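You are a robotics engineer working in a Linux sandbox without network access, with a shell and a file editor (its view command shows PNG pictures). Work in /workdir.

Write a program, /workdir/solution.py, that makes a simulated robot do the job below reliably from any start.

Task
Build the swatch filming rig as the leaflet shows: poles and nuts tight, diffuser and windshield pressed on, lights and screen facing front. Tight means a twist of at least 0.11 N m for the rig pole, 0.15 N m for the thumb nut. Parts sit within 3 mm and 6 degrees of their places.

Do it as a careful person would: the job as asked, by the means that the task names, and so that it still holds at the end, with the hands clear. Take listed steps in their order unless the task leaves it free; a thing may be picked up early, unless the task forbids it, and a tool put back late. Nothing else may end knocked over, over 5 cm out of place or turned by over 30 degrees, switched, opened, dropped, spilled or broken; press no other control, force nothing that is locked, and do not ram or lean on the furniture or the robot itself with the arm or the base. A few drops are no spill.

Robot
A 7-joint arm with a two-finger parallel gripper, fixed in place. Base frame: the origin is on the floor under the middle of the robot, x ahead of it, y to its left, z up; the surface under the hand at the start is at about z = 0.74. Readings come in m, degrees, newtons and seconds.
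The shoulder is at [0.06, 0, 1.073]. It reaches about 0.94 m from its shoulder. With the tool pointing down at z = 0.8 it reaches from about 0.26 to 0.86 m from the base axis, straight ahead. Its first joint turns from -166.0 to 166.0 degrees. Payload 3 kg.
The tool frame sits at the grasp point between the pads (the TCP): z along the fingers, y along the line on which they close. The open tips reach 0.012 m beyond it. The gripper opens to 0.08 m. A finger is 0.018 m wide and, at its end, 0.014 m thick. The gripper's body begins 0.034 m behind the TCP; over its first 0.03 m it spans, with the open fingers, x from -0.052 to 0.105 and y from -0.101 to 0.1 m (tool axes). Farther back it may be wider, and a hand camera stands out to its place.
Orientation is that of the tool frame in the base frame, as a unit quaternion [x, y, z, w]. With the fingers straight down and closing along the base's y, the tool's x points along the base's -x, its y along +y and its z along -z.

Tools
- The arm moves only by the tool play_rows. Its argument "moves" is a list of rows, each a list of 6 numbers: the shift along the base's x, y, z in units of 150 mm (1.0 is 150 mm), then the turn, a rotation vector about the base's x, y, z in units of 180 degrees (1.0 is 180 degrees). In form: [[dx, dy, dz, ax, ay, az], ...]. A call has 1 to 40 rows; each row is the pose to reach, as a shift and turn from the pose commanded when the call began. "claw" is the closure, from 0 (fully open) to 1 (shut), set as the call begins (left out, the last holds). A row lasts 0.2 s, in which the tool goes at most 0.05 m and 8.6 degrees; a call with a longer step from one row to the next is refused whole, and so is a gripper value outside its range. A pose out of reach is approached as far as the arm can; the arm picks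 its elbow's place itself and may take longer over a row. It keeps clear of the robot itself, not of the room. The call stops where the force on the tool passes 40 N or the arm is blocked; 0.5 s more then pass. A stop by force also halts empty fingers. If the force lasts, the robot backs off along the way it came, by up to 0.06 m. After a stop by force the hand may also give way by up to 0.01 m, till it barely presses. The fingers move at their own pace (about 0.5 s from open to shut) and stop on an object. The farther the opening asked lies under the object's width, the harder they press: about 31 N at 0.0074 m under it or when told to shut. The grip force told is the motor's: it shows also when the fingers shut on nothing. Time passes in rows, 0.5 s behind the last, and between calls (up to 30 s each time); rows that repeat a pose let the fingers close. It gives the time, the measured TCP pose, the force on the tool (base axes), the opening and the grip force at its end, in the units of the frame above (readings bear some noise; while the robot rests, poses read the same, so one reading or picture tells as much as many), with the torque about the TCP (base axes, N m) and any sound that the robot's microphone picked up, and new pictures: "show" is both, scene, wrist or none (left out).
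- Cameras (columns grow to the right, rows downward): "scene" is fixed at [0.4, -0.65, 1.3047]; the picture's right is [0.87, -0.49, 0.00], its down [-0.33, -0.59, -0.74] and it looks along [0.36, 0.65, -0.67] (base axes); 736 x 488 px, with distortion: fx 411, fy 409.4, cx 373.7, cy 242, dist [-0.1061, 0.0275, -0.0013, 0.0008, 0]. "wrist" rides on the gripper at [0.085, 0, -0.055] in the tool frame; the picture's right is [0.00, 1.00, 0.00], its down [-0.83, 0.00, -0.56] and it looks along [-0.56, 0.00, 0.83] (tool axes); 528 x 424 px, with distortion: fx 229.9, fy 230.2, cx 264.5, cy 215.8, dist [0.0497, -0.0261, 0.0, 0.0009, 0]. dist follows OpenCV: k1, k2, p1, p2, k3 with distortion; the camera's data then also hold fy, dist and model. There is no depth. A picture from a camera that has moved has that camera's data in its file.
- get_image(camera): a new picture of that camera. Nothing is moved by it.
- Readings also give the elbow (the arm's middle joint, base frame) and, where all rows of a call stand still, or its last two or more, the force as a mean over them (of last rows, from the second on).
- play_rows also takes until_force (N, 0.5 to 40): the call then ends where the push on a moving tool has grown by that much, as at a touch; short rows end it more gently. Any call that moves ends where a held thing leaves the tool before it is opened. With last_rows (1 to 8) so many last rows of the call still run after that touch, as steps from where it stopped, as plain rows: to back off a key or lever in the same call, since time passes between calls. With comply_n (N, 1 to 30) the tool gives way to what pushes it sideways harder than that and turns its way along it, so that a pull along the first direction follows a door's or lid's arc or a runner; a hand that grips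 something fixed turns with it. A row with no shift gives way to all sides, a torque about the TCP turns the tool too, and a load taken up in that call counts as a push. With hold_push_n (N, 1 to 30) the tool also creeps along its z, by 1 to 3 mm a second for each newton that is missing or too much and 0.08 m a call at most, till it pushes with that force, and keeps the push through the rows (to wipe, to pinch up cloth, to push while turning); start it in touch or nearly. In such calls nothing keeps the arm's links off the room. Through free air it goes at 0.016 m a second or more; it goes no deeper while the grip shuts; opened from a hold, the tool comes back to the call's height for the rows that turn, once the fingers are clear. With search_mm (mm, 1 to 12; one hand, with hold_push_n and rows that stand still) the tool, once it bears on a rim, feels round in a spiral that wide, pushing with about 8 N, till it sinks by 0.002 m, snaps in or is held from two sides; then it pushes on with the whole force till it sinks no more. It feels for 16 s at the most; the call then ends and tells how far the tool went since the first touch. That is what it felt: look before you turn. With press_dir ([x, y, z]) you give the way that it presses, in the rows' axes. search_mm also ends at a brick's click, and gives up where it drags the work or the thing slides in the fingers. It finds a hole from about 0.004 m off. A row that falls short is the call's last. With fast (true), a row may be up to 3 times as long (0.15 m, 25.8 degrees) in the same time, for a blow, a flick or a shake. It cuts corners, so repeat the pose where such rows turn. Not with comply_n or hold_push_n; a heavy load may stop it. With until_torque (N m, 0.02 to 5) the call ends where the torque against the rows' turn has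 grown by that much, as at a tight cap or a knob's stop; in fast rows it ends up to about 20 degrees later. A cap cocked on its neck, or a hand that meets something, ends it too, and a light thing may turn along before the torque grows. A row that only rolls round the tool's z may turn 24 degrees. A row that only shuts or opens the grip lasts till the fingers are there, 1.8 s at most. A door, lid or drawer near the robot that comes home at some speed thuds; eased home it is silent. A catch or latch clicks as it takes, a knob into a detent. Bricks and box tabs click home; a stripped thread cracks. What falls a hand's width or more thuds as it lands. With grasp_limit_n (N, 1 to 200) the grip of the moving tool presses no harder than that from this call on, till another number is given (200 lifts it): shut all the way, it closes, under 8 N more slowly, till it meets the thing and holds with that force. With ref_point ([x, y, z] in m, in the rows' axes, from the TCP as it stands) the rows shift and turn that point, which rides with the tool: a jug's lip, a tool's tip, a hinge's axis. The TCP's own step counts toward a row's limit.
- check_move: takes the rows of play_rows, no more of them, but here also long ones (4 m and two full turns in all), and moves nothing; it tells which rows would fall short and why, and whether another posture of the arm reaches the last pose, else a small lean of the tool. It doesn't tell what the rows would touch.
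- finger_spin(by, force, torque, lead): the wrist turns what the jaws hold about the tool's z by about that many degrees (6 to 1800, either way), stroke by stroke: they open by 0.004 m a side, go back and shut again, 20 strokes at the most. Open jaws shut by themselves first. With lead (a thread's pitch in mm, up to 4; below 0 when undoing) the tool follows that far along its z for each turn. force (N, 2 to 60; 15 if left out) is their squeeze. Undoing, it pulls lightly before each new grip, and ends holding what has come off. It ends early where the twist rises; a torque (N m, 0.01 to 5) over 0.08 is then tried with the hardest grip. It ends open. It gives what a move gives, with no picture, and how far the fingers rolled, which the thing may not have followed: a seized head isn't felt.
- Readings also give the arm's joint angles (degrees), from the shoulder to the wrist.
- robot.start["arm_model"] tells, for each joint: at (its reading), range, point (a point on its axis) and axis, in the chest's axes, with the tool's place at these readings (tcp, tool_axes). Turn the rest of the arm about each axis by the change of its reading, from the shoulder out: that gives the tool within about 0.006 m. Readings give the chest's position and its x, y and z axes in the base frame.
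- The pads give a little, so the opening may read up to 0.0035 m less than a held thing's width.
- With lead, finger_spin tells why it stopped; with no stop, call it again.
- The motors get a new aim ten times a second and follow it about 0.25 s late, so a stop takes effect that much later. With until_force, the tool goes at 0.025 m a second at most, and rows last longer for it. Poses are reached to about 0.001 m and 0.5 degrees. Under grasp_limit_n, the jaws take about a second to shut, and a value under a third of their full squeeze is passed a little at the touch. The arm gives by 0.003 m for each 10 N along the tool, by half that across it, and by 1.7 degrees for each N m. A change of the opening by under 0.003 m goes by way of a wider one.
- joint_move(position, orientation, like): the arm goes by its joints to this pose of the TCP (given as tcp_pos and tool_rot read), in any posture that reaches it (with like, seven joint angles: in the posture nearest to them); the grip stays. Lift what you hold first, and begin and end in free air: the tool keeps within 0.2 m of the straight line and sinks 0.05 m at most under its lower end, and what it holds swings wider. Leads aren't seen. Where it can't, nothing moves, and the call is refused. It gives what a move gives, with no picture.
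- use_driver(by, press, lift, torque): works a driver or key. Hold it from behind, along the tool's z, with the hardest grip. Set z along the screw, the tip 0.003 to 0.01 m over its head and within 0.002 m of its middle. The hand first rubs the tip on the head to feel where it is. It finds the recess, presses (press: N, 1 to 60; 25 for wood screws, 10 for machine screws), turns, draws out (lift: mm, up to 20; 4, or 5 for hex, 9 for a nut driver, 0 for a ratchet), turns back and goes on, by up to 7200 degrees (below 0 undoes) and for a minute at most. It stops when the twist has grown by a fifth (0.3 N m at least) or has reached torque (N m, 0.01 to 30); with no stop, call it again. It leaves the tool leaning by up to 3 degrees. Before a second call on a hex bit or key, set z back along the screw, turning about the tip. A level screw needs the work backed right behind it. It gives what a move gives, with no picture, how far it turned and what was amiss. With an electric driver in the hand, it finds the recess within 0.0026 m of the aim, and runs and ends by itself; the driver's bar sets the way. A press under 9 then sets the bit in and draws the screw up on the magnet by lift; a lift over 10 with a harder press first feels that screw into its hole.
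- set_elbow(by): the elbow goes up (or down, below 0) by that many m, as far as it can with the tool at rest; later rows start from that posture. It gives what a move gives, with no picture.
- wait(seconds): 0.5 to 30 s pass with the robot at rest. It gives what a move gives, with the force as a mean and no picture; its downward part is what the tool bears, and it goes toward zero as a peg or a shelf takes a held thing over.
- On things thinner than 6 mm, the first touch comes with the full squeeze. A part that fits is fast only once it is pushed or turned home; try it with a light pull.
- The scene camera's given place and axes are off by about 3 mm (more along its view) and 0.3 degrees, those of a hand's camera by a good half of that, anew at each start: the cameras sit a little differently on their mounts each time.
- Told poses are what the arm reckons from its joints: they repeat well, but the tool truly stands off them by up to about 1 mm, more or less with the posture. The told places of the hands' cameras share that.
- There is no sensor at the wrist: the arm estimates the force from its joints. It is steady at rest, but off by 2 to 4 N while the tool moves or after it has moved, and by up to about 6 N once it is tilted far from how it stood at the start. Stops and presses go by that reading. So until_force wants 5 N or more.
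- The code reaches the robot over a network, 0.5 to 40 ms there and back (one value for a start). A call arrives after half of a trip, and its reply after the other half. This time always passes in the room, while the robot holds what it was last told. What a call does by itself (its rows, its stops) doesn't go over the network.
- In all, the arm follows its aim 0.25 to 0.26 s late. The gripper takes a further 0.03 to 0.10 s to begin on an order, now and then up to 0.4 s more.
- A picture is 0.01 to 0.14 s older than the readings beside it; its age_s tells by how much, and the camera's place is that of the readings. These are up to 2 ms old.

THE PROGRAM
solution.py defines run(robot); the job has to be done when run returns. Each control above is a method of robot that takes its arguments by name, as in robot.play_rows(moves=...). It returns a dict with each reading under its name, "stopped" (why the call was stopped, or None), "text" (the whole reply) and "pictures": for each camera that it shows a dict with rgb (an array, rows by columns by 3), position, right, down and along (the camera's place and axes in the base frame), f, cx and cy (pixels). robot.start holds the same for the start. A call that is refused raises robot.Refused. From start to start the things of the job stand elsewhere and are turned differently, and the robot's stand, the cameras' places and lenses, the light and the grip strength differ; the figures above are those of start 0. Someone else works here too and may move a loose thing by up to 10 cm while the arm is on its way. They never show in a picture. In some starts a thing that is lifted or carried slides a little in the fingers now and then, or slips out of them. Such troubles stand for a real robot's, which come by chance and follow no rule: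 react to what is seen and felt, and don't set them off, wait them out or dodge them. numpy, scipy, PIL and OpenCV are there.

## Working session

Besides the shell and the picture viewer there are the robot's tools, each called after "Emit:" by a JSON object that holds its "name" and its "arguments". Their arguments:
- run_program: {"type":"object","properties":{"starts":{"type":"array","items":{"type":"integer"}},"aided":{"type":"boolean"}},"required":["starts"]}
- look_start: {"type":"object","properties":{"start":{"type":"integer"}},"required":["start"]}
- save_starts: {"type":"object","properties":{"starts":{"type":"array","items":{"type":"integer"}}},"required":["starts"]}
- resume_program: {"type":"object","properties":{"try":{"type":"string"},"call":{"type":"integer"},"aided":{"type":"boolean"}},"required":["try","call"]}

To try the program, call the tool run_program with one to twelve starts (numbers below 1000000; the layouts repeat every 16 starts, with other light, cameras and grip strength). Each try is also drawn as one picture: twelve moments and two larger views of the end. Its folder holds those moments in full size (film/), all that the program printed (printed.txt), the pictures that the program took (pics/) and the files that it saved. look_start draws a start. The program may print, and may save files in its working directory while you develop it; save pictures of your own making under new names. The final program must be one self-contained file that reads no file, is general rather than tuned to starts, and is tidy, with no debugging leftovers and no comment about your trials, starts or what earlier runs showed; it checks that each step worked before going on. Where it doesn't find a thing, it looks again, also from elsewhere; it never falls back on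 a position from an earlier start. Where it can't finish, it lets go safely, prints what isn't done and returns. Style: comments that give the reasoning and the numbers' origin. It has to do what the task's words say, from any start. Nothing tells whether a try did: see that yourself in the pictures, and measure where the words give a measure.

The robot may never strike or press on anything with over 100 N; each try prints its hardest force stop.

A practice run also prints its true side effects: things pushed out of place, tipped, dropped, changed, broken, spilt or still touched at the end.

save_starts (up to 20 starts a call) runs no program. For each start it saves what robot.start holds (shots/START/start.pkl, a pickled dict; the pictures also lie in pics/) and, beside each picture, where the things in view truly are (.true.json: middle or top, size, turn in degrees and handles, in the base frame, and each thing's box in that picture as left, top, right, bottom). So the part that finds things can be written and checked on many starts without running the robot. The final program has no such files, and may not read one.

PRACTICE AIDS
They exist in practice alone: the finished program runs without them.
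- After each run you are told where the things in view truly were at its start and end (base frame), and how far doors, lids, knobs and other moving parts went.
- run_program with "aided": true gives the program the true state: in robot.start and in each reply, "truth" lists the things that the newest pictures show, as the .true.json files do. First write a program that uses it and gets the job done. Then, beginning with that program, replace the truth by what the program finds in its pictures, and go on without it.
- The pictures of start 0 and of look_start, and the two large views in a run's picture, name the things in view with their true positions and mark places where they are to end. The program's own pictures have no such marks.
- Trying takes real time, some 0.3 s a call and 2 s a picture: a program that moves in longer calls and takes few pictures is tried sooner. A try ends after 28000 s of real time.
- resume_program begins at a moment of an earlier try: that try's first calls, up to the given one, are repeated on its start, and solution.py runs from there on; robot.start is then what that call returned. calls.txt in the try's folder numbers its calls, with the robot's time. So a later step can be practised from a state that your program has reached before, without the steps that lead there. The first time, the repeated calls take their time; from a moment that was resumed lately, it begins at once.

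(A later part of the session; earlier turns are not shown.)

```bash
cd /workdir; cat src/d_arm.py
```

```text
# ----------------------------------------------------------------------------- the arm

DOWN = np.diag([-1.0, 1.0, -1.0, 1.0])      # fingers down, the camera looking along +x
FULL_GAP = 80.0
# The links' lengths, read off arm_model, and the elbow's angle when the wrist is farthest out.
UPPER_ARM, FOREARM, ELBOW_ASIDE, WRIST_ASIDE, WRIST_BACK = 316.0, 384.0, 82.5, 88.0, 207.0
STRETCHED = 26.8


@functools.cache
def hand_shape(gap):
    """The hand in the tool frame: four blocks for the fingers, then the body, camera and flange."""
    fingers = [Box(width, (side * (gap / 2 + inner), side * (gap / 2 + outer)), z)
               for width, inner, outer, z in ((18, 0, 15, (-6, 12)), (21, 6, 25, (-34, -6))) for side in (-1, 1)]
    return Shape(*fingers, Box(34, 204, (-50, -34)), Box(54, 208, (-100, -50)), Box((-52, 0), 44, (-100, -44)),
                 Box((68, 112), 44, (-90, -44)), Box((0, 85), 30, (-105, -70)), Box((-88, 45), 90, (-165, -100)),
                 step=100)


@functools.cache
def hand_in_view(gap):
    return Shape(*hand_shape(gap).solids[:6], step=100)


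class Kinematics:
    """The arm's geometry, worked out for many postures (rows of seven joint angles) at once."""

    def __init__(self, start):
        model, chest = start["arm_model"], 1000 * np.array(start["chest position"])
        self.zero, self.limits = np.array(model["at"]), np.array(model["range"]).T
        self.points, self.axes = chest + 1000 * np.array(model["point"]), unit(np.array(model["axis"]))
        self.tool = told_pose(start)
        self.shoulder = self.points[0]

    def forward(self, postures):
        """The tool's poses, and each joint's point and axis."""
        link, points, axes = np.tile(np.eye(4), (len(postures), 1, 1)), [], []
        for point, axis, change in zip(self.points, self.axes, np.radians(postures - self.zero).T):
            points.append(link[:, :3, :3] @ point + link[:, :3, 3])
            axes.append(link[:, :3, :3] @ axis)
            twist = np.zeros((4, 4))
            twist[:3, :3], twist[:3, 3] = np.cross(np.eye(3), axis), np.cross(point, axis)
            change = change[:, None, None]
            link = link @ (np.eye(4) + np.sin(change) * twist + (1 - np.cos(change)) * (twist @ twist))
        return link @ self.tool, np.stack(points, 1), np.stack(axes, 1)

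    def linearised(self, postures, poses):
        """The Jacobians and what is missing to the poses; 300 mm count as much as a radian."""
        tool, points, axes = self.forward(postures)
        jacobian = np.concatenate([np.cross(axes, tool[:, None, :3, 3] - points) / 300, axes], 2)
        spin = np.cross(tool[:, :3, :3], poses[:, :3, :3], axis=1).sum(2) / 2
        return jacobian.transpose(0, 2, 1), np.hstack([(poses - tool)[:, :3, 3] / 300, spin])

    def follow(self, poses, near, spared=()):
        """Postures for the poses near the given ones, with their ease; a spared joint moves little."""
        poses = np.reshape(poses, (-1, 4, 4))
        postures = np.zeros((len(poses), 7)) + near
        tool = self.forward(postures)[0]
        postures[:, 6] += bearing((tool.transpose(0, 2, 1) @ poses)[:, :2, 0])
        give = np.where(np.isin(np.arange(7), spared), 0.05, 1)[:, None]
        busy = np.arange(len(poses))
        for _ in range(25):
            jacobian, error = self.linearised(postures[busy], poses[busy])
            back = give * jacobian.transpose(0, 2, 1)
            step = np.degrees(back @ np.linalg.solve(jacobian @ back + 2e-3 * np.eye(6), error[..., None]))[..., 0]
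            postures[busy] += step / np.maximum(np.abs(step).max(1, keepdims=True) / 20, 1)
            postures[:, :6] = np.clip(postures[:, :6], *self.limits[:, :6])
            postures[:, 3] = np.maximum(postures[:, 3], STRETCHED)
            busy = busy[norm(error) > 2e-4]
            if not len(busy):
                break
        middle = self.limits[:, 6].mean()
        postures[:, 6] = middle + wrap(postures[:, 6] - middle)
        reached = np.abs(self.forward(postures)[0] - poses).max(1) @ [40, 40, 40, 1] < 0.8
        return postures, np.where(reached, self.ease(postures), -1)

    def every_posture(self, poses):
        """All postures for each pose, by steps of the last joint; NaN where there is none."""
        x, y, ahead, tcp = (poses[:, None, :3, k] for k in range(4))
        roll = np.radians(np.repeat(spread(*self.limits[:, 6], 7), 2))[:, None]
        side = np.cos(roll) * y + np.sin(roll) * x
        out = np.cross(ahead, side)
        span = tcp - WRIST_BACK * ahead - WRIST_ASIDE * out - self.shoulder
        upper, lower = np.hypot([UPPER_ARM, FOREARM], ELBOW_ASIDE)
        with np.errstate(invalid="ignore"):
            elbow = np.radians(STRETCHED) + np.arccos((dot(span, span) - upper ** 2 - lower ** 2) / (2 * upper * lower))
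            along = FOREARM + UPPER_ARM * np.cos(elbow) + ELBOW_ASIDE * np.sin(elbow)
            pitch = np.arctan2(dot(span, out), dot(span, ahead)) + np.resize([-1, 1], len(roll)) * np.arccos(
                along / np.hypot(dot(span, out), dot(span, ahead)))
        forearm = np.cos(pitch)[..., None] * ahead + np.sin(pitch)[..., None] * out
        under = unit(along[..., None] * forearm - span)
        hinge = np.cross(forearm, under)
        up = np.cos(elbow)[..., None] * forearm - np.sin(elbow)[..., None] * under
        lean = np.cross(Z, up)
        lean = unit(lean) * np.sign(dot(lean, hinge))[..., None]

        def about(axis, a, b):
            return np.arctan2(dot(axis, np.cross(a, b)), dot(a, b))

        return np.degrees(np.stack(np.broadcast_arrays(
            about(Z, Y, lean), about(lean, Z, up), about(up, lean, hinge), elbow, about(forearm, hinge, side),
            pitch, roll[:, 0]), -1))

    def ease(self, postures):
        """1 or more well inside the arm's range, 0 at a joint's end or at full stretch."""
        room = np.minimum(postures - self.limits[0], self.limits[1] - postures) / [20, 15, 20, 10, 15, 15, 15]
        return np.nan_to_num(np.minimum(room.min(-1), (postures[..., 3] - STRETCHED) / 30), nan=-1)

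    def inverse(self, poses):
        """Postures and their ease: elbow straight up where that will do, else swung aside."""
        poses = np.reshape(poses, (-1, 4, 4))
        toward = bearing(poses[:, :3, 3] - WRIST_BACK * poses[:, :3, 2] - self.shoulder)
        postures, ease = self.follow(poses, np.outer(toward, np.eye(7)[0]) + [0, 25, 0, 85, 0, 60, 0], spared=2)
        hard = np.flatnonzero(ease < 0.6)
        others = self.every_posture(poses[hard])
        aside = np.abs(np.sin(np.radians(others[..., 1])) * np.sin(np.radians(others[..., 2])))
        easy = np.minimum(self.ease(others), 0.9) * np.nan_to_num(1 - 0.7 * aside ** 2 - np.abs(others[..., 4]) / 1000)
        for k, options, rated in zip(hard, others, easy):
            if rated.max() > max(ease[k], 0):
                postures[k], ease[k] = options[rated.argmax()], rated.max()
        return postures, ease

    def balls(self, postures):
        """Centres and radii of balls that hold the forearm and the wrist."""
        _, points, axes = self.forward(postures)
        wrist, forearm, side, tool = points[:, 5], axes[:, 4], axes[:, 5], axes[:, 6]
        head = points[:, 6] + dot(wrist - points[:, 6], tool)[:, None] * tool
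        centres = [head - 30 * tool, head + 20 * tool, wrist, wrist + 75 * side, wrist + 80 * side - 70 * forearm,
                   wrist + 60 * side - 140 * forearm, *[wrist - back * forearm for back in (200, 260, 320, 384)]]
        return np.stack(centres, 1), np.array([55, 52, 58, 58, 45, 45, 62, 62, 65, 70])


def told_pose(reply):
    pose = shift(1000 * np.array(reply["tcp_pos"]))
    pose[:3, :3] = Rotation.from_quat(reply["tool_rot"]).as_matrix()
    return pose


def line(start, end, step=45.0, turn_step=8.0):
    """Poses along a straight move, within what one row may do (50 mm, 8.6 degrees)."""
    offset, rotation = difference(start, end)
    count = int(np.ceil(max(norm(offset) / step, norm(rotation) / turn_step, 1)))
    return [nudged(start, offset * k / count, rotation * k / count) for k in range(1, count + 1)]


class Arm:
    """The robot's controls in this program's units. aim is the pose last commanded."""

    def __init__(self, robot):
        self.robot, self.snapped = robot, False
        self.take(robot.start)
        self.aim = self.pose

    def take(self, reply):
        self.reply = reply
        self.snapped |= "snap" in reply["text"]
        self.pose = told_pose(reply)
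        self.gap = 1000 * reply["finger_gap"]
        self.joints = np.array(reply["joint angles"])

    def arrived(self, pose):
        offset, rotation = difference(self.pose, pose)
        there = not self.reply["stopped"] and norm(offset) < 4 and norm(rotation) < 2.5
        self.aim = pose if there else self.pose
        return there

    def play(self, poses, gap=None, **options):
        """Goes through the poses; tells whether the arm got to the end of them."""
        if gap is not None:
            options["claw"] = float(np.clip(1 - gap / FULL_GAP, 0, 1))
        for first in range(0, len(poses), 40):
            part = poses[first:first + 40]
            rows = [(np.concatenate(difference(self.aim, pose)) / np.repeat([150, 180], 3)).tolist() for pose in part]
            self.take(self.robot.play_rows(moves=rows, **options))
            if not self.arrived(part[-1]):
                return False
        return True

    def swing(self, pose, posture):
        """Goes to a pose by the joints, ending in the given posture."""
        try:
            self.take(self.robot.joint_move(
                position=(pose[:3, 3] / 1000).tolist(), like=posture.tolist(),
                orientation=Rotation.from_matrix(pose[:3, :3]).as_quat().tolist()))
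        except self.robot.Refused:
            return False
        return self.arrived(pose)

    def spin(self, degrees, torque, force):
        """Screws on what is between the fingers (M6, so 1 mm a turn); returns why it stopped, if it did."""
        self.take(self.robot.finger_spin(by=degrees, force=force, torque=torque, lead=1.0))
        self.aim = self.pose
        return self.reply["stopped"]

    def move(self, pose, step=45.0, **options):
        return self.play(line(self.aim, pose, step), **options)

    def move_by(self, offset, step=45.0, **options):
        return self.move(shift(offset) @ self.aim, step, **options)

    def stay(self, rows=1, **options):
        return self.play([self.aim] * rows, **options)
```

```bash
cd /workdir; sed -n 1,400p src/g_build.py
```

```text
# ----------------------------------------------------------------------------- looking about

HIGH = 1060.0       # at this height the fingers pass over the leaflet, the tallest thing on the table


class Workplace:
    """What is known of the things on the table, and how the arm gets about and looks at them."""

    def __init__(self, robot):
        self.robot, self.arm, self.kinematics = robot, Arm(robot), Kinematics(robot.start)
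        self.mount = Mount(robot.start["pictures"]["wrist"], self.arm.pose)
        self.rig, self.loose, self.fixtures = {}, [], []
        self.borders, self.clutter, self.squeeze, self.whim = [], np.zeros((0, 3)), 0, 0 * Z
        self.held, self.width = None, 0
        self.views, self.stations, self.surveyed = [], [], False

    @property
    def foot(self):
        return self.rig["foot"]

    def bodies(self, *without):
        return [body for body in [*self.rig.values(), *self.loose, *self.fixtures] if body not in without]

    def room(self, *without, also=()):
        return Room(self.kinematics, [*self.bodies(*without), *also], self.borders, self.clutter, self.squeeze, self.whim)

    def check(self, arrived=True):
        if self.held and self.arm.gap < max(self.width - 6, 1.2):
            raise Trouble(f"the {self.held.shape.name} slipped out of the grip")
        if not arrived:
            raise Trouble(f"the arm fell short ({self.arm.reply['stopped']})")

    def move(self, pose, step=30.0, **options):
        self.check(self.arm.move(pose, step, **options))

    def swing(self, pose, posture, halvings=3):
        """Goes by the joints, evenly. A long move, or one that the arm won't make, is made in halves."""
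        arm = self.arm
        way = self.kinematics.forward(np.linspace(arm.joints, posture, 9))[0]
        bulge = (way - np.linspace(way[0], way[-1], 9))[:, :3, 3]
        # Where the tool would sink by 50 mm or stray by 200 mm, the arm takes a way of its own.
        if np.abs(posture - arm.joints).max() < 130 and bulge[:, 2].min() > -30 and norm(bulge).max() < 130:
            arrived = arm.swing(pose, posture)
            self.check(arrived or (halvings and not arm.reply["stopped"]))
            if arrived:
                return
            halvings -= 1
        self.swing(way[4], (arm.joints + posture) / 2, halvings)
        self.swing(pose, posture, halvings)

    def travel(self, pose, posture, *shunned):
        arm, room = self.arm, self.room(also=shunned)
        posture = self.kinematics.follow(pose, posture)[0][0]
        stops = room.route(arm.pose, arm.joints, pose, posture, round(arm.gap), self.held)
        if stops is None:
            raise Trouble("there is no clear way for the arm")
        for stop in stops:
            self.swing(*stop)

    def look(self):
        picture = self.robot.get_image(camera="wrist")["pictures"]["wrist"]
        riders = [Body(hand_in_view(round(self.arm.gap)), np.eye(4))] + [self.held] * bool(self.held)
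        return View(picture, self.mount, self.arm.pose, [Body(b.shape, self.arm.pose @ b.pose) for b in riders])

    def look_again(self, body, views):
        """One more picture of a body, from another side."""
        target = thinned(body.points, body.shape.radius / 2)
        stop = self.room().viewpoint(target, views, self.bodies(body))
        if stop:
            self.travel(*stop)
        return self.look()

    def look_round(self, spot, height=HIGH):
        """Four pictures a quarter turn apart, from as nearly over a spot as reach and room allow."""
        shoulder, room, views = self.kinematics.shoulder, self.room(), []
        spot = spot * (X + Y) + height * Z
        handy = shoulder + 450 * unit((self.foot.middle - shoulder) * (X + Y) if self.rig else X)
        places = [spot + part * (handy - spot) * (X + Y) + up * Z for part in spread(0, 1, 0.1) for up in range(0, 200, 30)]
        places.sort(key=lambda place: norm(place - spot))
        rolls = self.kinematics.limits[:, 6].mean() + np.array([-135, -45, 45, 135])
        for roll in rolls[::1 if self.arm.joints[6] < rolls.mean() else -1]:
            poses = np.array([shift(place) @ turn(Z, bearing(place - shoulder) - roll) @ DOWN for place in places])
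            postures, ease = self.kinematics.inverse(poses)
            usable = (ease > 0.6) & room.in_free_air(poses, postures)
            if usable.any():
                self.travel(poses[usable.argmax()], postures[usable.argmax()])
                if self.arm.gap < FULL_GAP - 5:
                    self.arm.stay(gap=FULL_GAP)
                views.append(self.look())
        return views

    def look_further(self):
        station = self.stations.pop(0)
        self.views += self.look_round(station, max(station[2], HIGH))

    def sight(self, kind, others, props=(), enough=1.0):
        """Finds a thing (with any holder), looking from further stations until it shows well enough."""
        sightings = []
        while True:
            rating, found = Search(self.views, self.borders, self.fixtures[:1]).find(kind, others, props)
            if found:
                # Pictures from afar lower the rating, but bear it out by singling out the same place.
                sightings.append((rating, found[0].middle))
                rating = max(rated for rated, place in sightings if norm(place - found[0].middle) < 8)
            # With few pictures a look-alike is easily taken for it.
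            if rating > min(enough, SURE if self.stations and len(self.views) < 12 else SEEN):
                return found
            if not self.stations:
                raise Trouble(f"the {kind.name} is nowhere to be seen")
            self.look_further()

    def find_part(self, kind):
        holders = [body for body in self.fixtures if any(body.shape is rest.holder for rest in kind.rests)]
        part, *holder = self.sight(kind, self.bodies(*holders), self.bodies() * self.surveyed)
        self.loose.append(part)
        if holder:
            self.fixtures = [body for body in self.fixtures if body not in holders] + holder
        return part

    def find_missing(self):
        """Finds the parts still wanted, the showy ones first, so that they aren't taken for the pale ones."""
        known = Counter(body.shape for body in self.bodies() + [self.held] * bool(self.held))
        wanted = Counter(step.kind for step in STEPS) - known
        return [self.find_part(kind) for kind in (RING_LIGHT, BAR, PHONE, FILL_LIGHT, FILTER, NUT, WINDSHIELD, MICROPHONE,
                                                  REMOTE, BATTERY, POLE, DIFFUSER) for _ in range(wanted[kind])]

    def examine(self, part):
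        """Looks closely at a part that may have fallen, and finds it anew in those pictures."""
        for _ in range(3):
            close = [self.look()]
            for _ in range(2):
                close.append(self.look_again(part, close))
            self.views += close[1:]
            self.loose.remove(part)
            part, before = self.find_part(part.shape), part
            if norm(part.middle - before.middle) < 25:
                break
        else:
            self.loose.remove(part)
            raise Trouble(f"the pictures don't agree on where the {part.shape.name} is")
        # The windshield can't stand on its dome.
        if part.shape.telltale is not None and not (part.shape is WINDSHIELD and part.pose[2, 2] > 0.9):
            part.pose = right_way_up(part, close[1:])

    def stations_along_table(self):
        right, back = turn(Z, bearing(self.fixtures[0].pose[:3, 0]))[:3, :2].T
        return [self.fixtures[0].pose[:3, 3] + x * right - y * back
                for x, y in ((-280, 200), (230, 150), (480, 230), (0, 380), (0, 80), (350, 420), (-300, 420), (450, 0))]

    def survey(self):
        """Finds the foot, the leaflet, the table's edges and the parts, and calibrates the camera."""
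        scene, self.rig, self.loose, self.fixtures = self.robot.start["pictures"]["scene"], {}, [], []
        self.arm.move_by(max(HIGH - self.arm.pose[2, 3], 0) * Z)
        self.views = [View(scene, Mount(scene, np.eye(4)), np.eye(4))]
        # Until the walls are known, the hand only goes over its own start and over the foot, which lies ahead.
        self.stations, self.borders = [self.arm.pose[:3, 3] + up * Z for up in (0, 100, 200)], [(-X, -150)]
        self.look_further()
        # Before calibration the pictures agree poorly, but nothing else is as large and dark as the foot.
        self.rig["foot"], = self.sight(FOOT, [], enough=0.3)
        over_foot = self.look_round(self.foot.middle)
        self.views = self.views[1:] + over_foot
        self.rig["foot"], = self.sight(FOOT, [], enough=0.3)
        calibrate([self.foot], over_foot)

        self.stations.insert(0, self.arm.pose[:3, 3] + 150 * Z)
        picture, = self.sight(LEAFLET_PICTURE, self.bodies())
        leaflet = Body(LEAFLET, picture.pose)
        fit([picture, leaflet], self.views, (2, 2, 1, 0, 0, 1.5), self.bodies())
        self.fixtures, self.borders = [leaflet], table_borders(self.views, leaflet, self.foot)
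        self.stations = self.stations_along_table()
        for _ in range(3):
            self.look_further()
        self.find_missing()
        self.clutter = other_things(self.views, self.bodies(), self.borders)

        # Pictures from two heights tell the camera's place from its tilt; close ones also tell the foot's front.
        self.views = self.look_round(self.foot.middle, 900)
        before = self.foot.middle
        self.find_rig()
        calibrate([self.foot], self.views + over_foot * bool(norm(self.foot.middle - before) < 6))
        self.surveyed = True

    def seen_again(self, body):
        """A body as the newest pictures show it; None if it isn't about where it was."""
        now, others = Body(body.shape, body.pose), self.bodies(body)
        views = [view for view in best_views(body, self.views, others, 4) if self.in_plain_view(body, view, 520)]
        return None if views and settle([now], views, others, reversed_worth=1 - 0.2 * self.surveyed) < SEEN else now

    def in_plain_view(self, body, view, reach):
        return norm(view.eye - body.middle) < reach and view.sees(body.points[:30], self.bodies(body)).mean() > 0.6

    def find_rig(self):
        self.move_rig((self.seen_again(self.foot) or self.sight(FOOT, self.bodies(*self.rig.values()))[0]).pose)

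    def move_rig(self, pose):
        """Takes the foot to have this pose, and all that is on it to have gone along."""
        if self.surveyed and dot(pose[:3, 0], self.foot.pose[:3, 0]) < 0:
            # Once parts hide its pockets, the foot looks alike either way round.
            pose = pose @ turn(Z, 180)
        change = pose @ inv(self.foot.pose)
        for body in self.rig.values():
            body.pose = change @ body.pose

    def take_stock(self, near):
        """Checks where the things about a spot are, and finds any that are missing."""
        self.views, self.stations = [], [near, *self.stations_along_table()]
        self.look_further()
        self.find_rig()
        self.loose = list(filter(None, map(self.seen_again, self.loose)))
        for part in self.find_missing():
            self.examine(part)

    def confirm(self, body, view):
        """Checks that a body shows where it is expected. The phone may have come to lean in its slot."""
        def rating(pose):
            return rate(Body(body.shape, pose), [view], self.bodies(body), NEARBY).max()

        if not self.in_plain_view(body, view, 400):
            return
        needed = GONE
        if body.shape is PHONE:
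            if abs(body.pose[2, 2]) > 0.9:
                body.pose = max((body.pose @ PHONE.leaning(lean) for lean in PHONE.leans),
                                key=lambda pose: rating(pose) * (1 - 3 * askew(pose)))
            # Its outline doesn't tell its screen from its back.
            needed = max(GONE, rating(nudged(body.pose, 0, 180 * Z, body.middle)) / 1.3)
        if rating(body.pose) < needed:
            raise Trouble(f"the {body.shape.name} doesn't show as it was thought to stand")

    def lean_on_rig(self, name, views):
        """How a part leans on the rig, as a turn about its own axes. One that doesn't show there is given up."""
        part, kind = self.rig[name], self.rig[name].shape
        group = [body for body in self.rig.values() if body is part or (kind, body.shape) == (RING_LIGHT, DIFFUSER)]
        others = self.bodies(*group)

        def rating(lean, shown):
            bodies = [Body(body.shape, part.pose @ kind.leaning(lean) @ inv(part.pose) @ body.pose) for body in group]
            fit(bodies, shown, (1.5,) * 6, others)
            return rate(bodies[0], shown, others + bodies)[0] * (1 - 0.1 * lean.any())

        shown = best_views(part, [view for view in views if norm(view.eye - part.middle) < 450], others, 3)
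        for looks in range(3):
            ratings = [rating(lean, shown) for lean in kind.leans]
            self.note("on", (name, ratings, len(shown)))
            if max(ratings) > GONE:
                return kind.leans[np.argmax(ratings)]
            views.append(self.look_again(part, views))
            shown = views[-looks - 1:]
        self.rig = {name: body for name, body in self.rig.items() if body not in group}
        raise Trouble(f"the {name} isn't in its place")


# ----------------------------------------------------------------------------- the work

# Distances and directions by which a part is tried beside its measured place; the fits have 0.5 mm of play.
PECKS = [(0, 0)] + [(0.9, by) for by in (0, 180, 60, 240, 120, 300)] + [
    (1.8, by + back) for by in (0, 30, 150, 60, 120, 90) for back in (0, 180)]


class Builder(Workplace):
    def __init__(self, robot):
        super().__init__(robot)
        self.seats, self.rig_views, self.hand_views, self.laid_aside = {"foot": np.eye(4)}, [], [], []
        self.hanging = False        # whether the diffuser is yet to be pressed on
        self.untight = []           # parts that were screwed on without the twist being felt to rise

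    def approach(self, part, plan):
        """Brings the open fingers to a part, measuring it anew at each stage."""
        arm = self.arm

        def tool(back=0.0, up=0.0):
            return shift(up * Z) @ part.pose @ plan.tool @ shift(-back * Z)

        def measure(view):
            self.confirm(part, view)
            views.append(view)
            if part.shape is BAR:
                part.pose = lengthwise(part, views, self.bodies(part))
            turnable, propped = yaw_sector(part.shape, part.pose[2, :3]) > 90, askew(part.pose) > 0.002
            fit([part], views, (3, 3, 0.4 + propped, 2 * propped, 2 * propped, 4 * turnable), self.bodies())

        views, foreseen = [], self.look()
        foreseen.carrier, foreseen.covers = tool(BACK_OFF), [Body(hand_in_view(round(arm.gap)), tool(BACK_OFF))]
        measure(self.look_again(part, [foreseen]))
        arm.stay(gap=plan.gap)
        self.travel(tool(BACK_OFF, 50), plan.posture)
        measure(self.look())
        self.move(tool(BACK_OFF), 17)
        measure(self.look())
        arm.move(tool(), 4, until_force=8)
        try:
            self.check(norm(difference(arm.pose, tool())[0]) < 2.5)
            measure(self.look())
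        except Trouble:
            self.back_off()
            raise
        arm.move(tool())

    def back_off(self):
        """Draws the fingers back and lifts them; returns the pictures from on the way."""
        self.arm.move(self.arm.aim @ shift(-BACK_OFF * Z), 13)
        views = [self.look()]
        self.arm.move_by(50 * Z)
        return views + [self.look()]

    def let_go(self):
        self.held = None
        self.arm.stay(gap=opening(self.width))
        return self.back_off()

    def shove(self, body, plan):
        arm = self.arm
        self.approach(body, plan)
        if arm.pose[2, 3] > body.points[:, 2].max() + 12 and body.shape is BAR:
            # The arm gives, so that 3 mm beyond the touch it presses with about 7 N.
            arm.move_by(-10 * Z, 1.2, until_force=6)
            arm.move_by(-3 * Z)
        start = arm.aim
        # The heavy foot judders, which stops the arm; fingers that rise as they go don't add to its weight.
        rise = 12 * (body.shape is FOOT) * Z
        for _ in range(4):
            if arm.move(shift(plan.way + rise) @ start, 1.5, until_force=30):
                break
        body.pose = shift(difference(start, arm.pose)[0] * (X + Y) - 7 * unit(plan.way)) @ body.pose
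        arm.move_by(-5 * unit(plan.way))
        self.back_off()
        self.rig_views = []
        self.take_stock(body.middle)

    def pick(self, part, plan):
        arm, self.width = self.arm, plan.gap - 2 * SLACK
        self.approach(part, plan)
        if part.points[:, 2].max() < TABLE + 6:
            # The tips only get hold of so low an edge if they are right down on the table.
            arm.move_by(-4 * Z, 0.8, until_force=5)
        for _ in range(3):
            # A stop by force halts the fingers too.
            if arm.stay(2, gap=0, grasp_limit_n=60):
                break
        if not max(plan.width - 4.5, 1.2) < arm.gap < plan.width + 3.5:
            gap = arm.gap
            self.let_go()
            raise Trouble(f"the fingers shut to {gap:.1f} mm on the {part.shape.name}")
        # The pads centre and align the part; it keeps only its errors within their plane.
        error = inv(arm.pose) @ part.pose @ plan.tool
        self.held = Body(part.shape, shift(error[:3, 3] * (X + Z)) @ turn(rotvec(error) * Y) @ inv(plan.grasp))
        self.width = max(plan.width, arm.gap)
        self.loose.remove(part)
        self.hand_views, arm.snapped = [self.look()], False
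        self.move(shift(35 * Z) @ arm.aim, 9)
        if part.shape is MICROPHONE:
            self.measure_held([self.look()])

    def measure_held(self, views):
        """Finds how the held part sits in the hand; returns whether it has slid."""
        held, earlier = self.held, self.hand_views
        downs = [-view.carrier[2, :3] for view in (earlier[0], views[0])]
        slide = slide_in_hand(held, earlier[0].from_hand(), [view.from_hand() for view in views],
                              downs[:1 + (angle(*downs) > 20)])
        self.hand_views = earlier + views if slide is None else views
        if slide is not None:
            held.pose = slide @ held.pose
        if held.shape is MICROPHONE:
            upper = Body(Shape(*MICROPHONE.solids[1:]), held.pose)
            views = [view.from_hand() for view in self.hand_views]
            fit([upper], views, (1, 0.5, 1, 0.2, 1, 0.2))
            held.pose = held.pose @ turn(Z, peg_turn(upper, views))
            self.note("peg", Body(MICROPHONE, self.arm.pose @ held.pose))
        return slide is not None

    def aim_at(self, goal):
        """Of the turns in which the held part fits its goal, the handiest: its cost, pose and the arm's posture."""
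        goals = goal @ self.held.shape.alike
        # It may sit 1 mm deeper in the hand than planned, and is then let go that much higher.
        costs, postures = self.room().costs(shift(Z) @ goals @ inv(self.held.pose), opening(self.width))
        # A first stroke with the whole of the wrist's roll before it gets a thread well started.
        costs += postures[:, 6] / 2000
        return costs.min(), goals[costs.argmin()], postures[costs.argmin()]

    def bring(self, goal, out, height):
        """Carries the held part to a height off its goal; returns the goal as turned, and the last pictures."""
        for _ in range(3):
            cost, goal, posture = self.aim_at(goal)
            if np.isinf(cost):
                raise Trouble(f"the {self.held.shape.name} can't be placed as it is held")
            # The last stretch is straight; it is cut short where the arm's reach ends.
            stretch = np.array([shift((height + by) * out) @ goal @ inv(self.held.pose) for by in range(35, -1, -5)])
            first = stretch[np.minimum(self.kinematics.follow(stretch, posture)[1], 0.25).argmax()]
            self.travel(first, posture)
            views = [self.look()]
            self.arm.move(stretch[-1], 5, until_force=8)
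            self.check()
            views.append(self.look())
            if not self.measure_held(views):
                return goal, views
            self.arm.move(first, 9)
        raise Trouble(f"the {self.held.shape.name} keeps sliding in the fingers")
```

```bash
cd /workdir; sed -n 401,740p src/g_build.py
```

```text
    def measure_rig(self):
        """Brings the whole rig into line with the pictures taken since it was last touched."""
        self.move_rig(shift(*self.foot.pose[:2, 3], TABLE) @ turn(Z, bearing(self.foot.pose[:3, 0])))
        fit(list(self.rig.values()), self.rig_views, (3, 3, 0.4, 0, 0, 2), self.bodies())

    def goal_of(self, step):
        # The diffuser is brought before the ring light, clear of the groove.
        return self.foot.pose @ step.seat @ shift(8 * (step.kind is DIFFUSER) * Z)

    def put_on(self, step):
        """Takes the held part to its seat on the rig, fastens it and checks that it stays there."""
        out = -self.foot.pose[:3, 1] if step.kind is DIFFUSER else Z
        goal, views = self.bring(self.goal_of(step), out, step.entry + 12)
        seat = inv(self.foot.pose) @ goal
        self.confirm(self.foot, views[0])
        self.rig_views += views
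        self.measure_rig()
        guides = [self.rig[name] for name in step.guides]
        fit(guides, self.rig_views, (0.5, 0.5, 0.1, 0, 0, 0.5), self.bodies(), widths=(1.5, 1.2, 1))
        goal = guides[0].pose @ inv(self.seats[step.guides[0]]) @ seat
        if step.kind is DIFFUSER:
            return self.hang_diffuser(goal)
        try:
            self.insert(step, goal)
        except Trouble:
            self.arm.move_by((step.entry + 15) * Z, 4)
            raise
        if step.torque:
            self.screw(step, goal)
        self.rig_views = self.let_go()
        self.rig[step.name], self.seats[step.name] = Body(step.kind, goal), seat
        self.rig_views.append(self.look_again(self.rig[step.name], self.rig_views))
        if step.torque:
            foot = Body(FOOT, self.foot.pose)
            settle([foot], self.rig_views, self.bodies(self.foot))
            self.move_rig(foot.pose)
        self.measure_rig()
        self.note("left", goal)
        self.lean_on_rig(step.name, self.rig_views)

    def insert(self, step, goal):
        """Lowers the held part into its seat, or onto the start of its thread."""
        arm, seated = self.arm, goal @ inv(self.held.pose)

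        def lower(force):
            arm.move_by((seated[2, 3] - 6 - arm.aim[2, 3]) * Z, 1.2, until_force=force)
            self.check()
            self.note("down", goal)
            return (arm.pose @ self.held.pose - goal)[2, 3]

        # A part that lands on the rim or jams is tried again a little to the side; sliding it would drag the rig.
        rim_height, tries = step.entry, [(*peck, 0) for peck in PECKS]
        if step.kind is MICROPHONE:
            # Its peg goes in if it is turned right to about 7 degrees.
            tries[7:7] = [(0, 0, twist) for twist in (17, -17, 25, -25)]
            tries[1:1] = [(0, 0, twist) for twist in (8, -8)]
        jams = []
        for radius, direction, twist in tries:
            aside = radius * turn(Z, direction)[:3, :3] @ np.cross(Z, seated[:3, 1])
            arm.move_by((seated[2, 3] + rim_height + 2.5 - arm.aim[2, 3]) * Z, 4)
            self.move(nudged(seated, aside + (rim_height + 2.5) * Z, twist * Z, goal[:3, 3]), 4)
            height = lower(6)
            if height > rim_height - 1.3:
                rim_height = max(rim_height, height - 1)
                continue
            if step.torque:
                return
            for force in (10, 18):
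                short = lower(force) - rim_height + step.entry
                # It is also home if it stops twice at one height, well inside: then it has slid in the fingers.
                bottomed = short < min(step.entry - 4, 14) and any(abs(short - jam) < 0.8 for jam in jams)
                if arm.snapped if step.kind is WINDSHIELD else short < 2.5 or bottomed:
                    return
            jams.append(short)
            if len(jams) == 3:
                break
        raise Trouble(f"the {step.name} didn't go in")

    def hang_diffuser(self, before):
        """Leans the ring light back with the diffuser, and leaves that standing in its groove.

        It can't be pressed home so: the ring light tips at 1 N, and the catch takes 3 N.
        """
        arm, ring = self.arm, self.rig["ring light"].pose
        hold = shift(DIFFUSER_RADIUS * Y) @ turn(Z, bearing((inv(ring) @ before)[:3, 0])) @ inv(self.held.pose)

        def tool(height, tilt, beyond=1.5):
            # Leant a little beyond its rest, the ring light presses back on the diffuser.
            leant = ring @ RING_LIGHT.leaning(-(RING_LEAN + beyond) * X)
            return leant @ shift(0, height - DIFFUSER_RADIUS, RING_FACE + 0.5) @ turn(X, tilt) @ hold

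        # The lower edge goes in first and is let down till it bears, which centres it in the groove.
        self.move(shift(3 * Z) @ before @ inv(self.held.pose), 3)
        self.move(tool(3, 8), 1.2)
        arm.move(tool(-7, 8), 0.8, until_force=5)
        height = (hold @ inv(tool(0, 0)) @ arm.pose @ inv(hold))[1, 3]
        self.note("down", before)
        if not arm.reply["stopped"]:
            arm.move_by(50 * ring[:3, 2] + 8 * Z, 3)
            raise Trouble("the diffuser didn't catch in the groove")
        # It is laid flat; then the ring light is eased onto its rest, lest it spring forward when let go.
        self.check(arm.play([tool(height + 0.3, tilt) for tilt in spread(0, 8, 0.5)[::-1]]
                            + [tool(height + 0.3, 0, beyond) for beyond in spread(-0.5, 1.5, 0.25)[::-1]]))
        self.held, self.hanging = None, True
        self.rig["diffuser"] = Body(DIFFUSER, ring @ shift(RING_FACE * Z))
        arm.stay(3, gap=opening(self.width))
        self.rig_views = []
        for _ in range(2):
            arm.move_by(35 * ring[:3, 2], 4)
            self.rig_views.append(self.look())

    def press_diffuser(self):
        """Pinches the hanging diffuser and the ring light together until the catch is heard."""
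        for side in (0, 35, -35):
            if self.right_ring(self.lean_on_rig("ring light", self.rig_views), side) < RING_FACE + GROOVE + 2:
                del self.rig["diffuser"]
                raise Trouble("the diffuser has fallen off the ring light")
            if self.arm.snapped:
                self.hanging = False
                return
        raise Trouble("the diffuser didn't snap on")

    def right_ring(self, lean, side=0):
        """Pinches the ring light's rim from above, stands it upright and seats it; returns the width pinched."""
        arm, upright, gap = self.arm, self.rig["ring light"].pose, 50

        def tool(round_by, tilt, flip, share=1.0):
            # At the end of its reach the hand comes tilted, and pinches with the pads' edges.
            grasp = turn(Z, round_by) @ shift(0, 52, 14) @ turn(X, 90 + tilt * (1 + share) / 2) @ turn(Z, flip)
            return upright @ RING_LIGHT.leaning(share * lean) @ grasp

        options = np.array(list(itertools.product(range(-60, 61, 15), range(-18, 19, 6), (0, 180))))
        room = self.room(*[body for body in self.rig.values() if body.shape in (RING_LIGHT, DIFFUSER)])
        costs, postures = room.costs(np.array([tool(*option) for option in options]), gap)
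        best = (costs + np.abs(options[:, 0] - side) / 30 + np.abs(options[:, 1]) / 4).argmin()
        if np.isinf(costs[best]):
            raise Trouble("the hand can't get at the ring light's rim")
        path = [tool(*options[best], share) for share in np.linspace(1, 0, 18)]
        arm.stay(gap=gap)
        self.travel(path[0] @ shift(-60 * Z), postures[best], Body(RING_LIGHT, upright @ RING_LIGHT.leaning(lean)))
        try:
            self.move(path[0], 5)
            arm.stay(2, gap=0, grasp_limit_n=60)
            width = arm.gap
            self.check(arm.play(path))
            arm.move_by(-6 * Z, 1, until_force=6)
        finally:
            arm.stay(2, gap=gap)
            self.rig_views = self.back_off()
        return width

    def screw(self, step, goal):
        """Turns the held part until it is tight: in long strokes if the hand has room to sweep all round."""
        arm, home = self.arm, self.arm.aim
        poses = np.array([home @ turn(Z, by) for by in range(0, 360, 10)])
        postures = self.kinematics.follow(poses, arm.joints)[0]
        roomy = self.room().clearance(poses, postures, opening(self.width)).min() > 4
        # The threads go down by 1 mm a turn.
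        stroke, depth = 720 if roomy else 40, (home @ self.held.pose - goal)[2, 3]
        for turns in np.arange(0, depth + 10, stroke / 360):
            # A weak grip slips before it has a good margin over the twist needed; then a small one has to do.
            margin, force = (0.08, 20) if turns < depth + 2 else (0.06 if turns < depth + 4 else 0.03, 60)
            stopped = arm.spin(stroke, step.torque + margin, force)
            self.note("spin", home @ self.held.pose)
            if "torque asked for" in str(stopped):
                return
            # The hand wanders from stroke to stroke, and drags the rig along.
            roll = bearing((inv(home) @ arm.aim)[:3, 0]) if roomy else 0
            arm.move(shift(-min(turns + stroke / 360, depth) * Z) @ home @ turn(Z, roll))
        self.untight.append(step.name)

    def set_down(self, target):
        kind = self.held.shape
        target, _ = self.bring(target, Z, 8)
        self.arm.move(shift(-0.5 * Z) @ target @ inv(self.held.pose), 1, until_force=5)
        self.check()
        self.note("set", target)
        self.let_go()
        if askew(target) > 0.1 or Body(kind, target).points[:, 2].min() > TABLE + 4:
            self.take_stock(target[:3, 3])
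        else:
            self.loose.append(Body(kind, target))

    def put_away(self):
        """Sets what is held, or still hangs in the fingers, down on a free spot."""
        kind, room = self.held.shape, self.room()
        if self.arm.gap < 1.2:
            self.held = None
            return
        if self.arm.gap < self.width - 6:
            # It has slid down to a thinner end, such as a pole's stud.
            top = Body(kind, self.arm.pose @ self.held.pose).points[:, 2].max()
            self.held.pose = inv(self.arm.pose) @ shift((self.arm.pose[2, 3] - top) * Z) @ self.arm.pose @ self.held.pose
            self.width = self.arm.gap
        # If it can't be set on any of its faces, it is let go from an upright hand, just over the table.
        anyhow = [([-self.held.pose[2, :3]], height) for height in (0, 8, 16)]
        for ups, height in [(kind.steady, 0), ([rest.up for rest in kind.rests], 0), *anyhow]:
            targets = [shift(*spot, height) @ turn(Z, yaw) @ kind.resting(up)
                       for spot in room.free_spots(kind.radius) for up in ups for yaw in range(0, 360, 30)]
            options = [self.aim_at(target)[:2] for target in targets if room.box_gaps(target[None], kind)[0].min() > 12]
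            cost, target = min(options, key=lambda option: option[0], default=(np.inf, None))
            if np.isfinite(cost):
                return self.set_down(target)
        raise Trouble(f"there is no place to set the {kind.name} down")

    def make_room_for_screwing(self):
        """Shoves the foot by a few cm if the hand can't stand upright over both its studs."""
        def cost_at(pose):
            return sum(room.grasp_costs(step.kind, pose @ step.seat, False, True)[0].min() for step in STEPS if step.torque)

        room = self.room(self.foot)
        if cost_at(self.foot.pose) > 2 * AWKWARD:
            plan = plan_shove(room, self.foot, cost_at, 40)
            if plan.cost < cost_at(self.foot.pose):
                self.shove(self.foot, plan)

    def plan_clearing(self, step, part):
        """The best plan to lay aside a neighbour that keeps the hand from a part or its place, and the neighbour."""
        goal, options = self.goal_of(step), [(Plan(), None)]
        for other in self.loose:
            near = min(norm(other.middle - spot) for spot in (part.middle, goal[:3, 3])) < 150 + other.shape.radius
            if near and other is not part and other.shape not in self.laid_aside:
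                onward = plan_transfer(self.room(part, other), part, goal, bool(step.torque)).cost
                if np.isfinite(onward):
                    its = next(its for its in STEPS if its.kind is other.shape and its.name not in self.rig)
                    plan = plan_transfer(self.room(other), other, self.goal_of(its), bool(its.torque),
                                         self.room().free_spots(other.shape.radius))
                    options.append((plan._replace(cost=plan.cost + onward), other))
        return min(options, key=lambda option: option[0].cost)

    def plan_next(self, steps):
        """The next move towards the first of a panel's steps that can be taken without much bother."""
        for self.squeeze in (0, 2, 4):
            options = []
            for step in steps:
                options += [(plan_transfer(self.room(part), part, self.goal_of(step), bool(step.torque)), step, part)
                            for part in self.loose if part.shape is step.kind]
                plan, chosen, part = min(options, key=lambda option: option[0].cost)
                if plan.cost < 5 * AWKWARD:
                    break
            if np.isfinite(plan.cost):
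                return plan, chosen, part
            plan, neighbour = self.plan_clearing(chosen, part)
            if np.isfinite(plan.cost):
                self.laid_aside.append(neighbour.shape)
                return plan, chosen, neighbour
        # The part may not be where and as it is thought to be.
        self.loose.remove(part)
        self.take_stock(part.middle)
        raise Trouble(f"the hand can't get at the {chosen.name} or its place")

    def advance(self, steps):
        plan, step, part = self.plan_next(steps)
        if plan.way is not None:
            return self.shove(part, plan)
        self.pick(part, plan)
        return self.put_on(step) if plan.target is None else self.set_down(plan.target)

    def inspect(self, views):
        """Checks that all that was put on the rig is still there, and upright."""
        for name, part in [item for item in self.rig.items() if item[0] not in ("foot", "diffuser")]:
            lean = self.lean_on_rig(name, views)
            if not lean.any():
                continue
            if part.shape is RING_LIGHT:
                self.right_ring(lean)
            else:
                self.loose.append(Body(part.shape, self.rig.pop(name).pose @ part.shape.leaning(lean)))
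            raise Trouble(f"the {name} was leaning")

    def recover(self):
        """Frees the hand and finds out how things stand now."""
        near, self.rig_views = self.arm.pose[:3, 3], []
        if self.held:
            self.put_away()
        self.take_stock(near)
        self.inspect(self.views)

    def steps_left(self):
        return [step for step in STEPS if step.name not in self.rig or step.kind is DIFFUSER and self.hanging]

    def build(self):
        """Works through the leaflet; gives up after several failures with no part gained in between."""
        failures, troubled = Counter(), False
        for _ in range(8 * len(STEPS)):
            try:
                if not self.surveyed:
                    self.survey()
                elif troubled:
                    self.recover()
                if self.hanging and "diffuser" in self.rig:
                    self.press_diffuser()
                troubled, left = False, self.steps_left()
                self.whim = 4 * (failures[len(self.rig)] > 1) * turn(Z, 135 * failures[len(self.rig)])[:3, 0]
                if not left:
                    for name in ("foot", "cross bar", "ring light"):
                        self.rig_views.append(self.look_again(self.rig[name], self.rig_views or self.views))
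                    self.inspect(self.rig_views)
                    return self.park()
                if len(left) == len(STEPS):
                    self.make_room_for_screwing()
                self.advance([step for step in left if PANEL_OF[step.name] == PANEL_OF[left[0].name]])
            except Trouble as trouble:
                failures[len(self.rig)] += 1
                if failures[len(self.rig)] > 6:
                    raise
                print(f"Trying again: {trouble}.")
                troubled = True
        raise Trouble("the work doesn't get on")

    def park(self):
        """Takes the hand up, a good way over the finished rig."""
        toward = turn(Z, bearing(self.arm.pose[:3, 3] - self.kinematics.shoulder))
        pose = shift(*self.kinematics.shoulder[:2], HIGH + 180) @ toward @ shift(420 * X) @ DOWN
        self.travel(pose, self.kinematics.inverse(pose)[0][0])

    def give_up(self):
        """Leaves nothing in the hand: a part that fits nowhere is let go as low as the hand can sink."""
        if self.held:
            try:
                self.put_away()
            except Trouble:
                self.arm.move_by((TABLE + 15 - self.arm.aim[2, 3]) * Z, 4, until_force=6)
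                self.let_go()


def run(robot):
    builder = Builder(robot)
    try:
        builder.build()
        print("All parts are on the rig.")
    except (Trouble, robot.Refused) as trouble:
        left = ", ".join(step.name for step in builder.steps_left()) or "the last check"
        print(f"Stopping, as {trouble}. Not done: {left}.")
        builder.give_up()
    for name in builder.untight:
        print(f"Not done: the {name} wasn't felt to come tight.")
```

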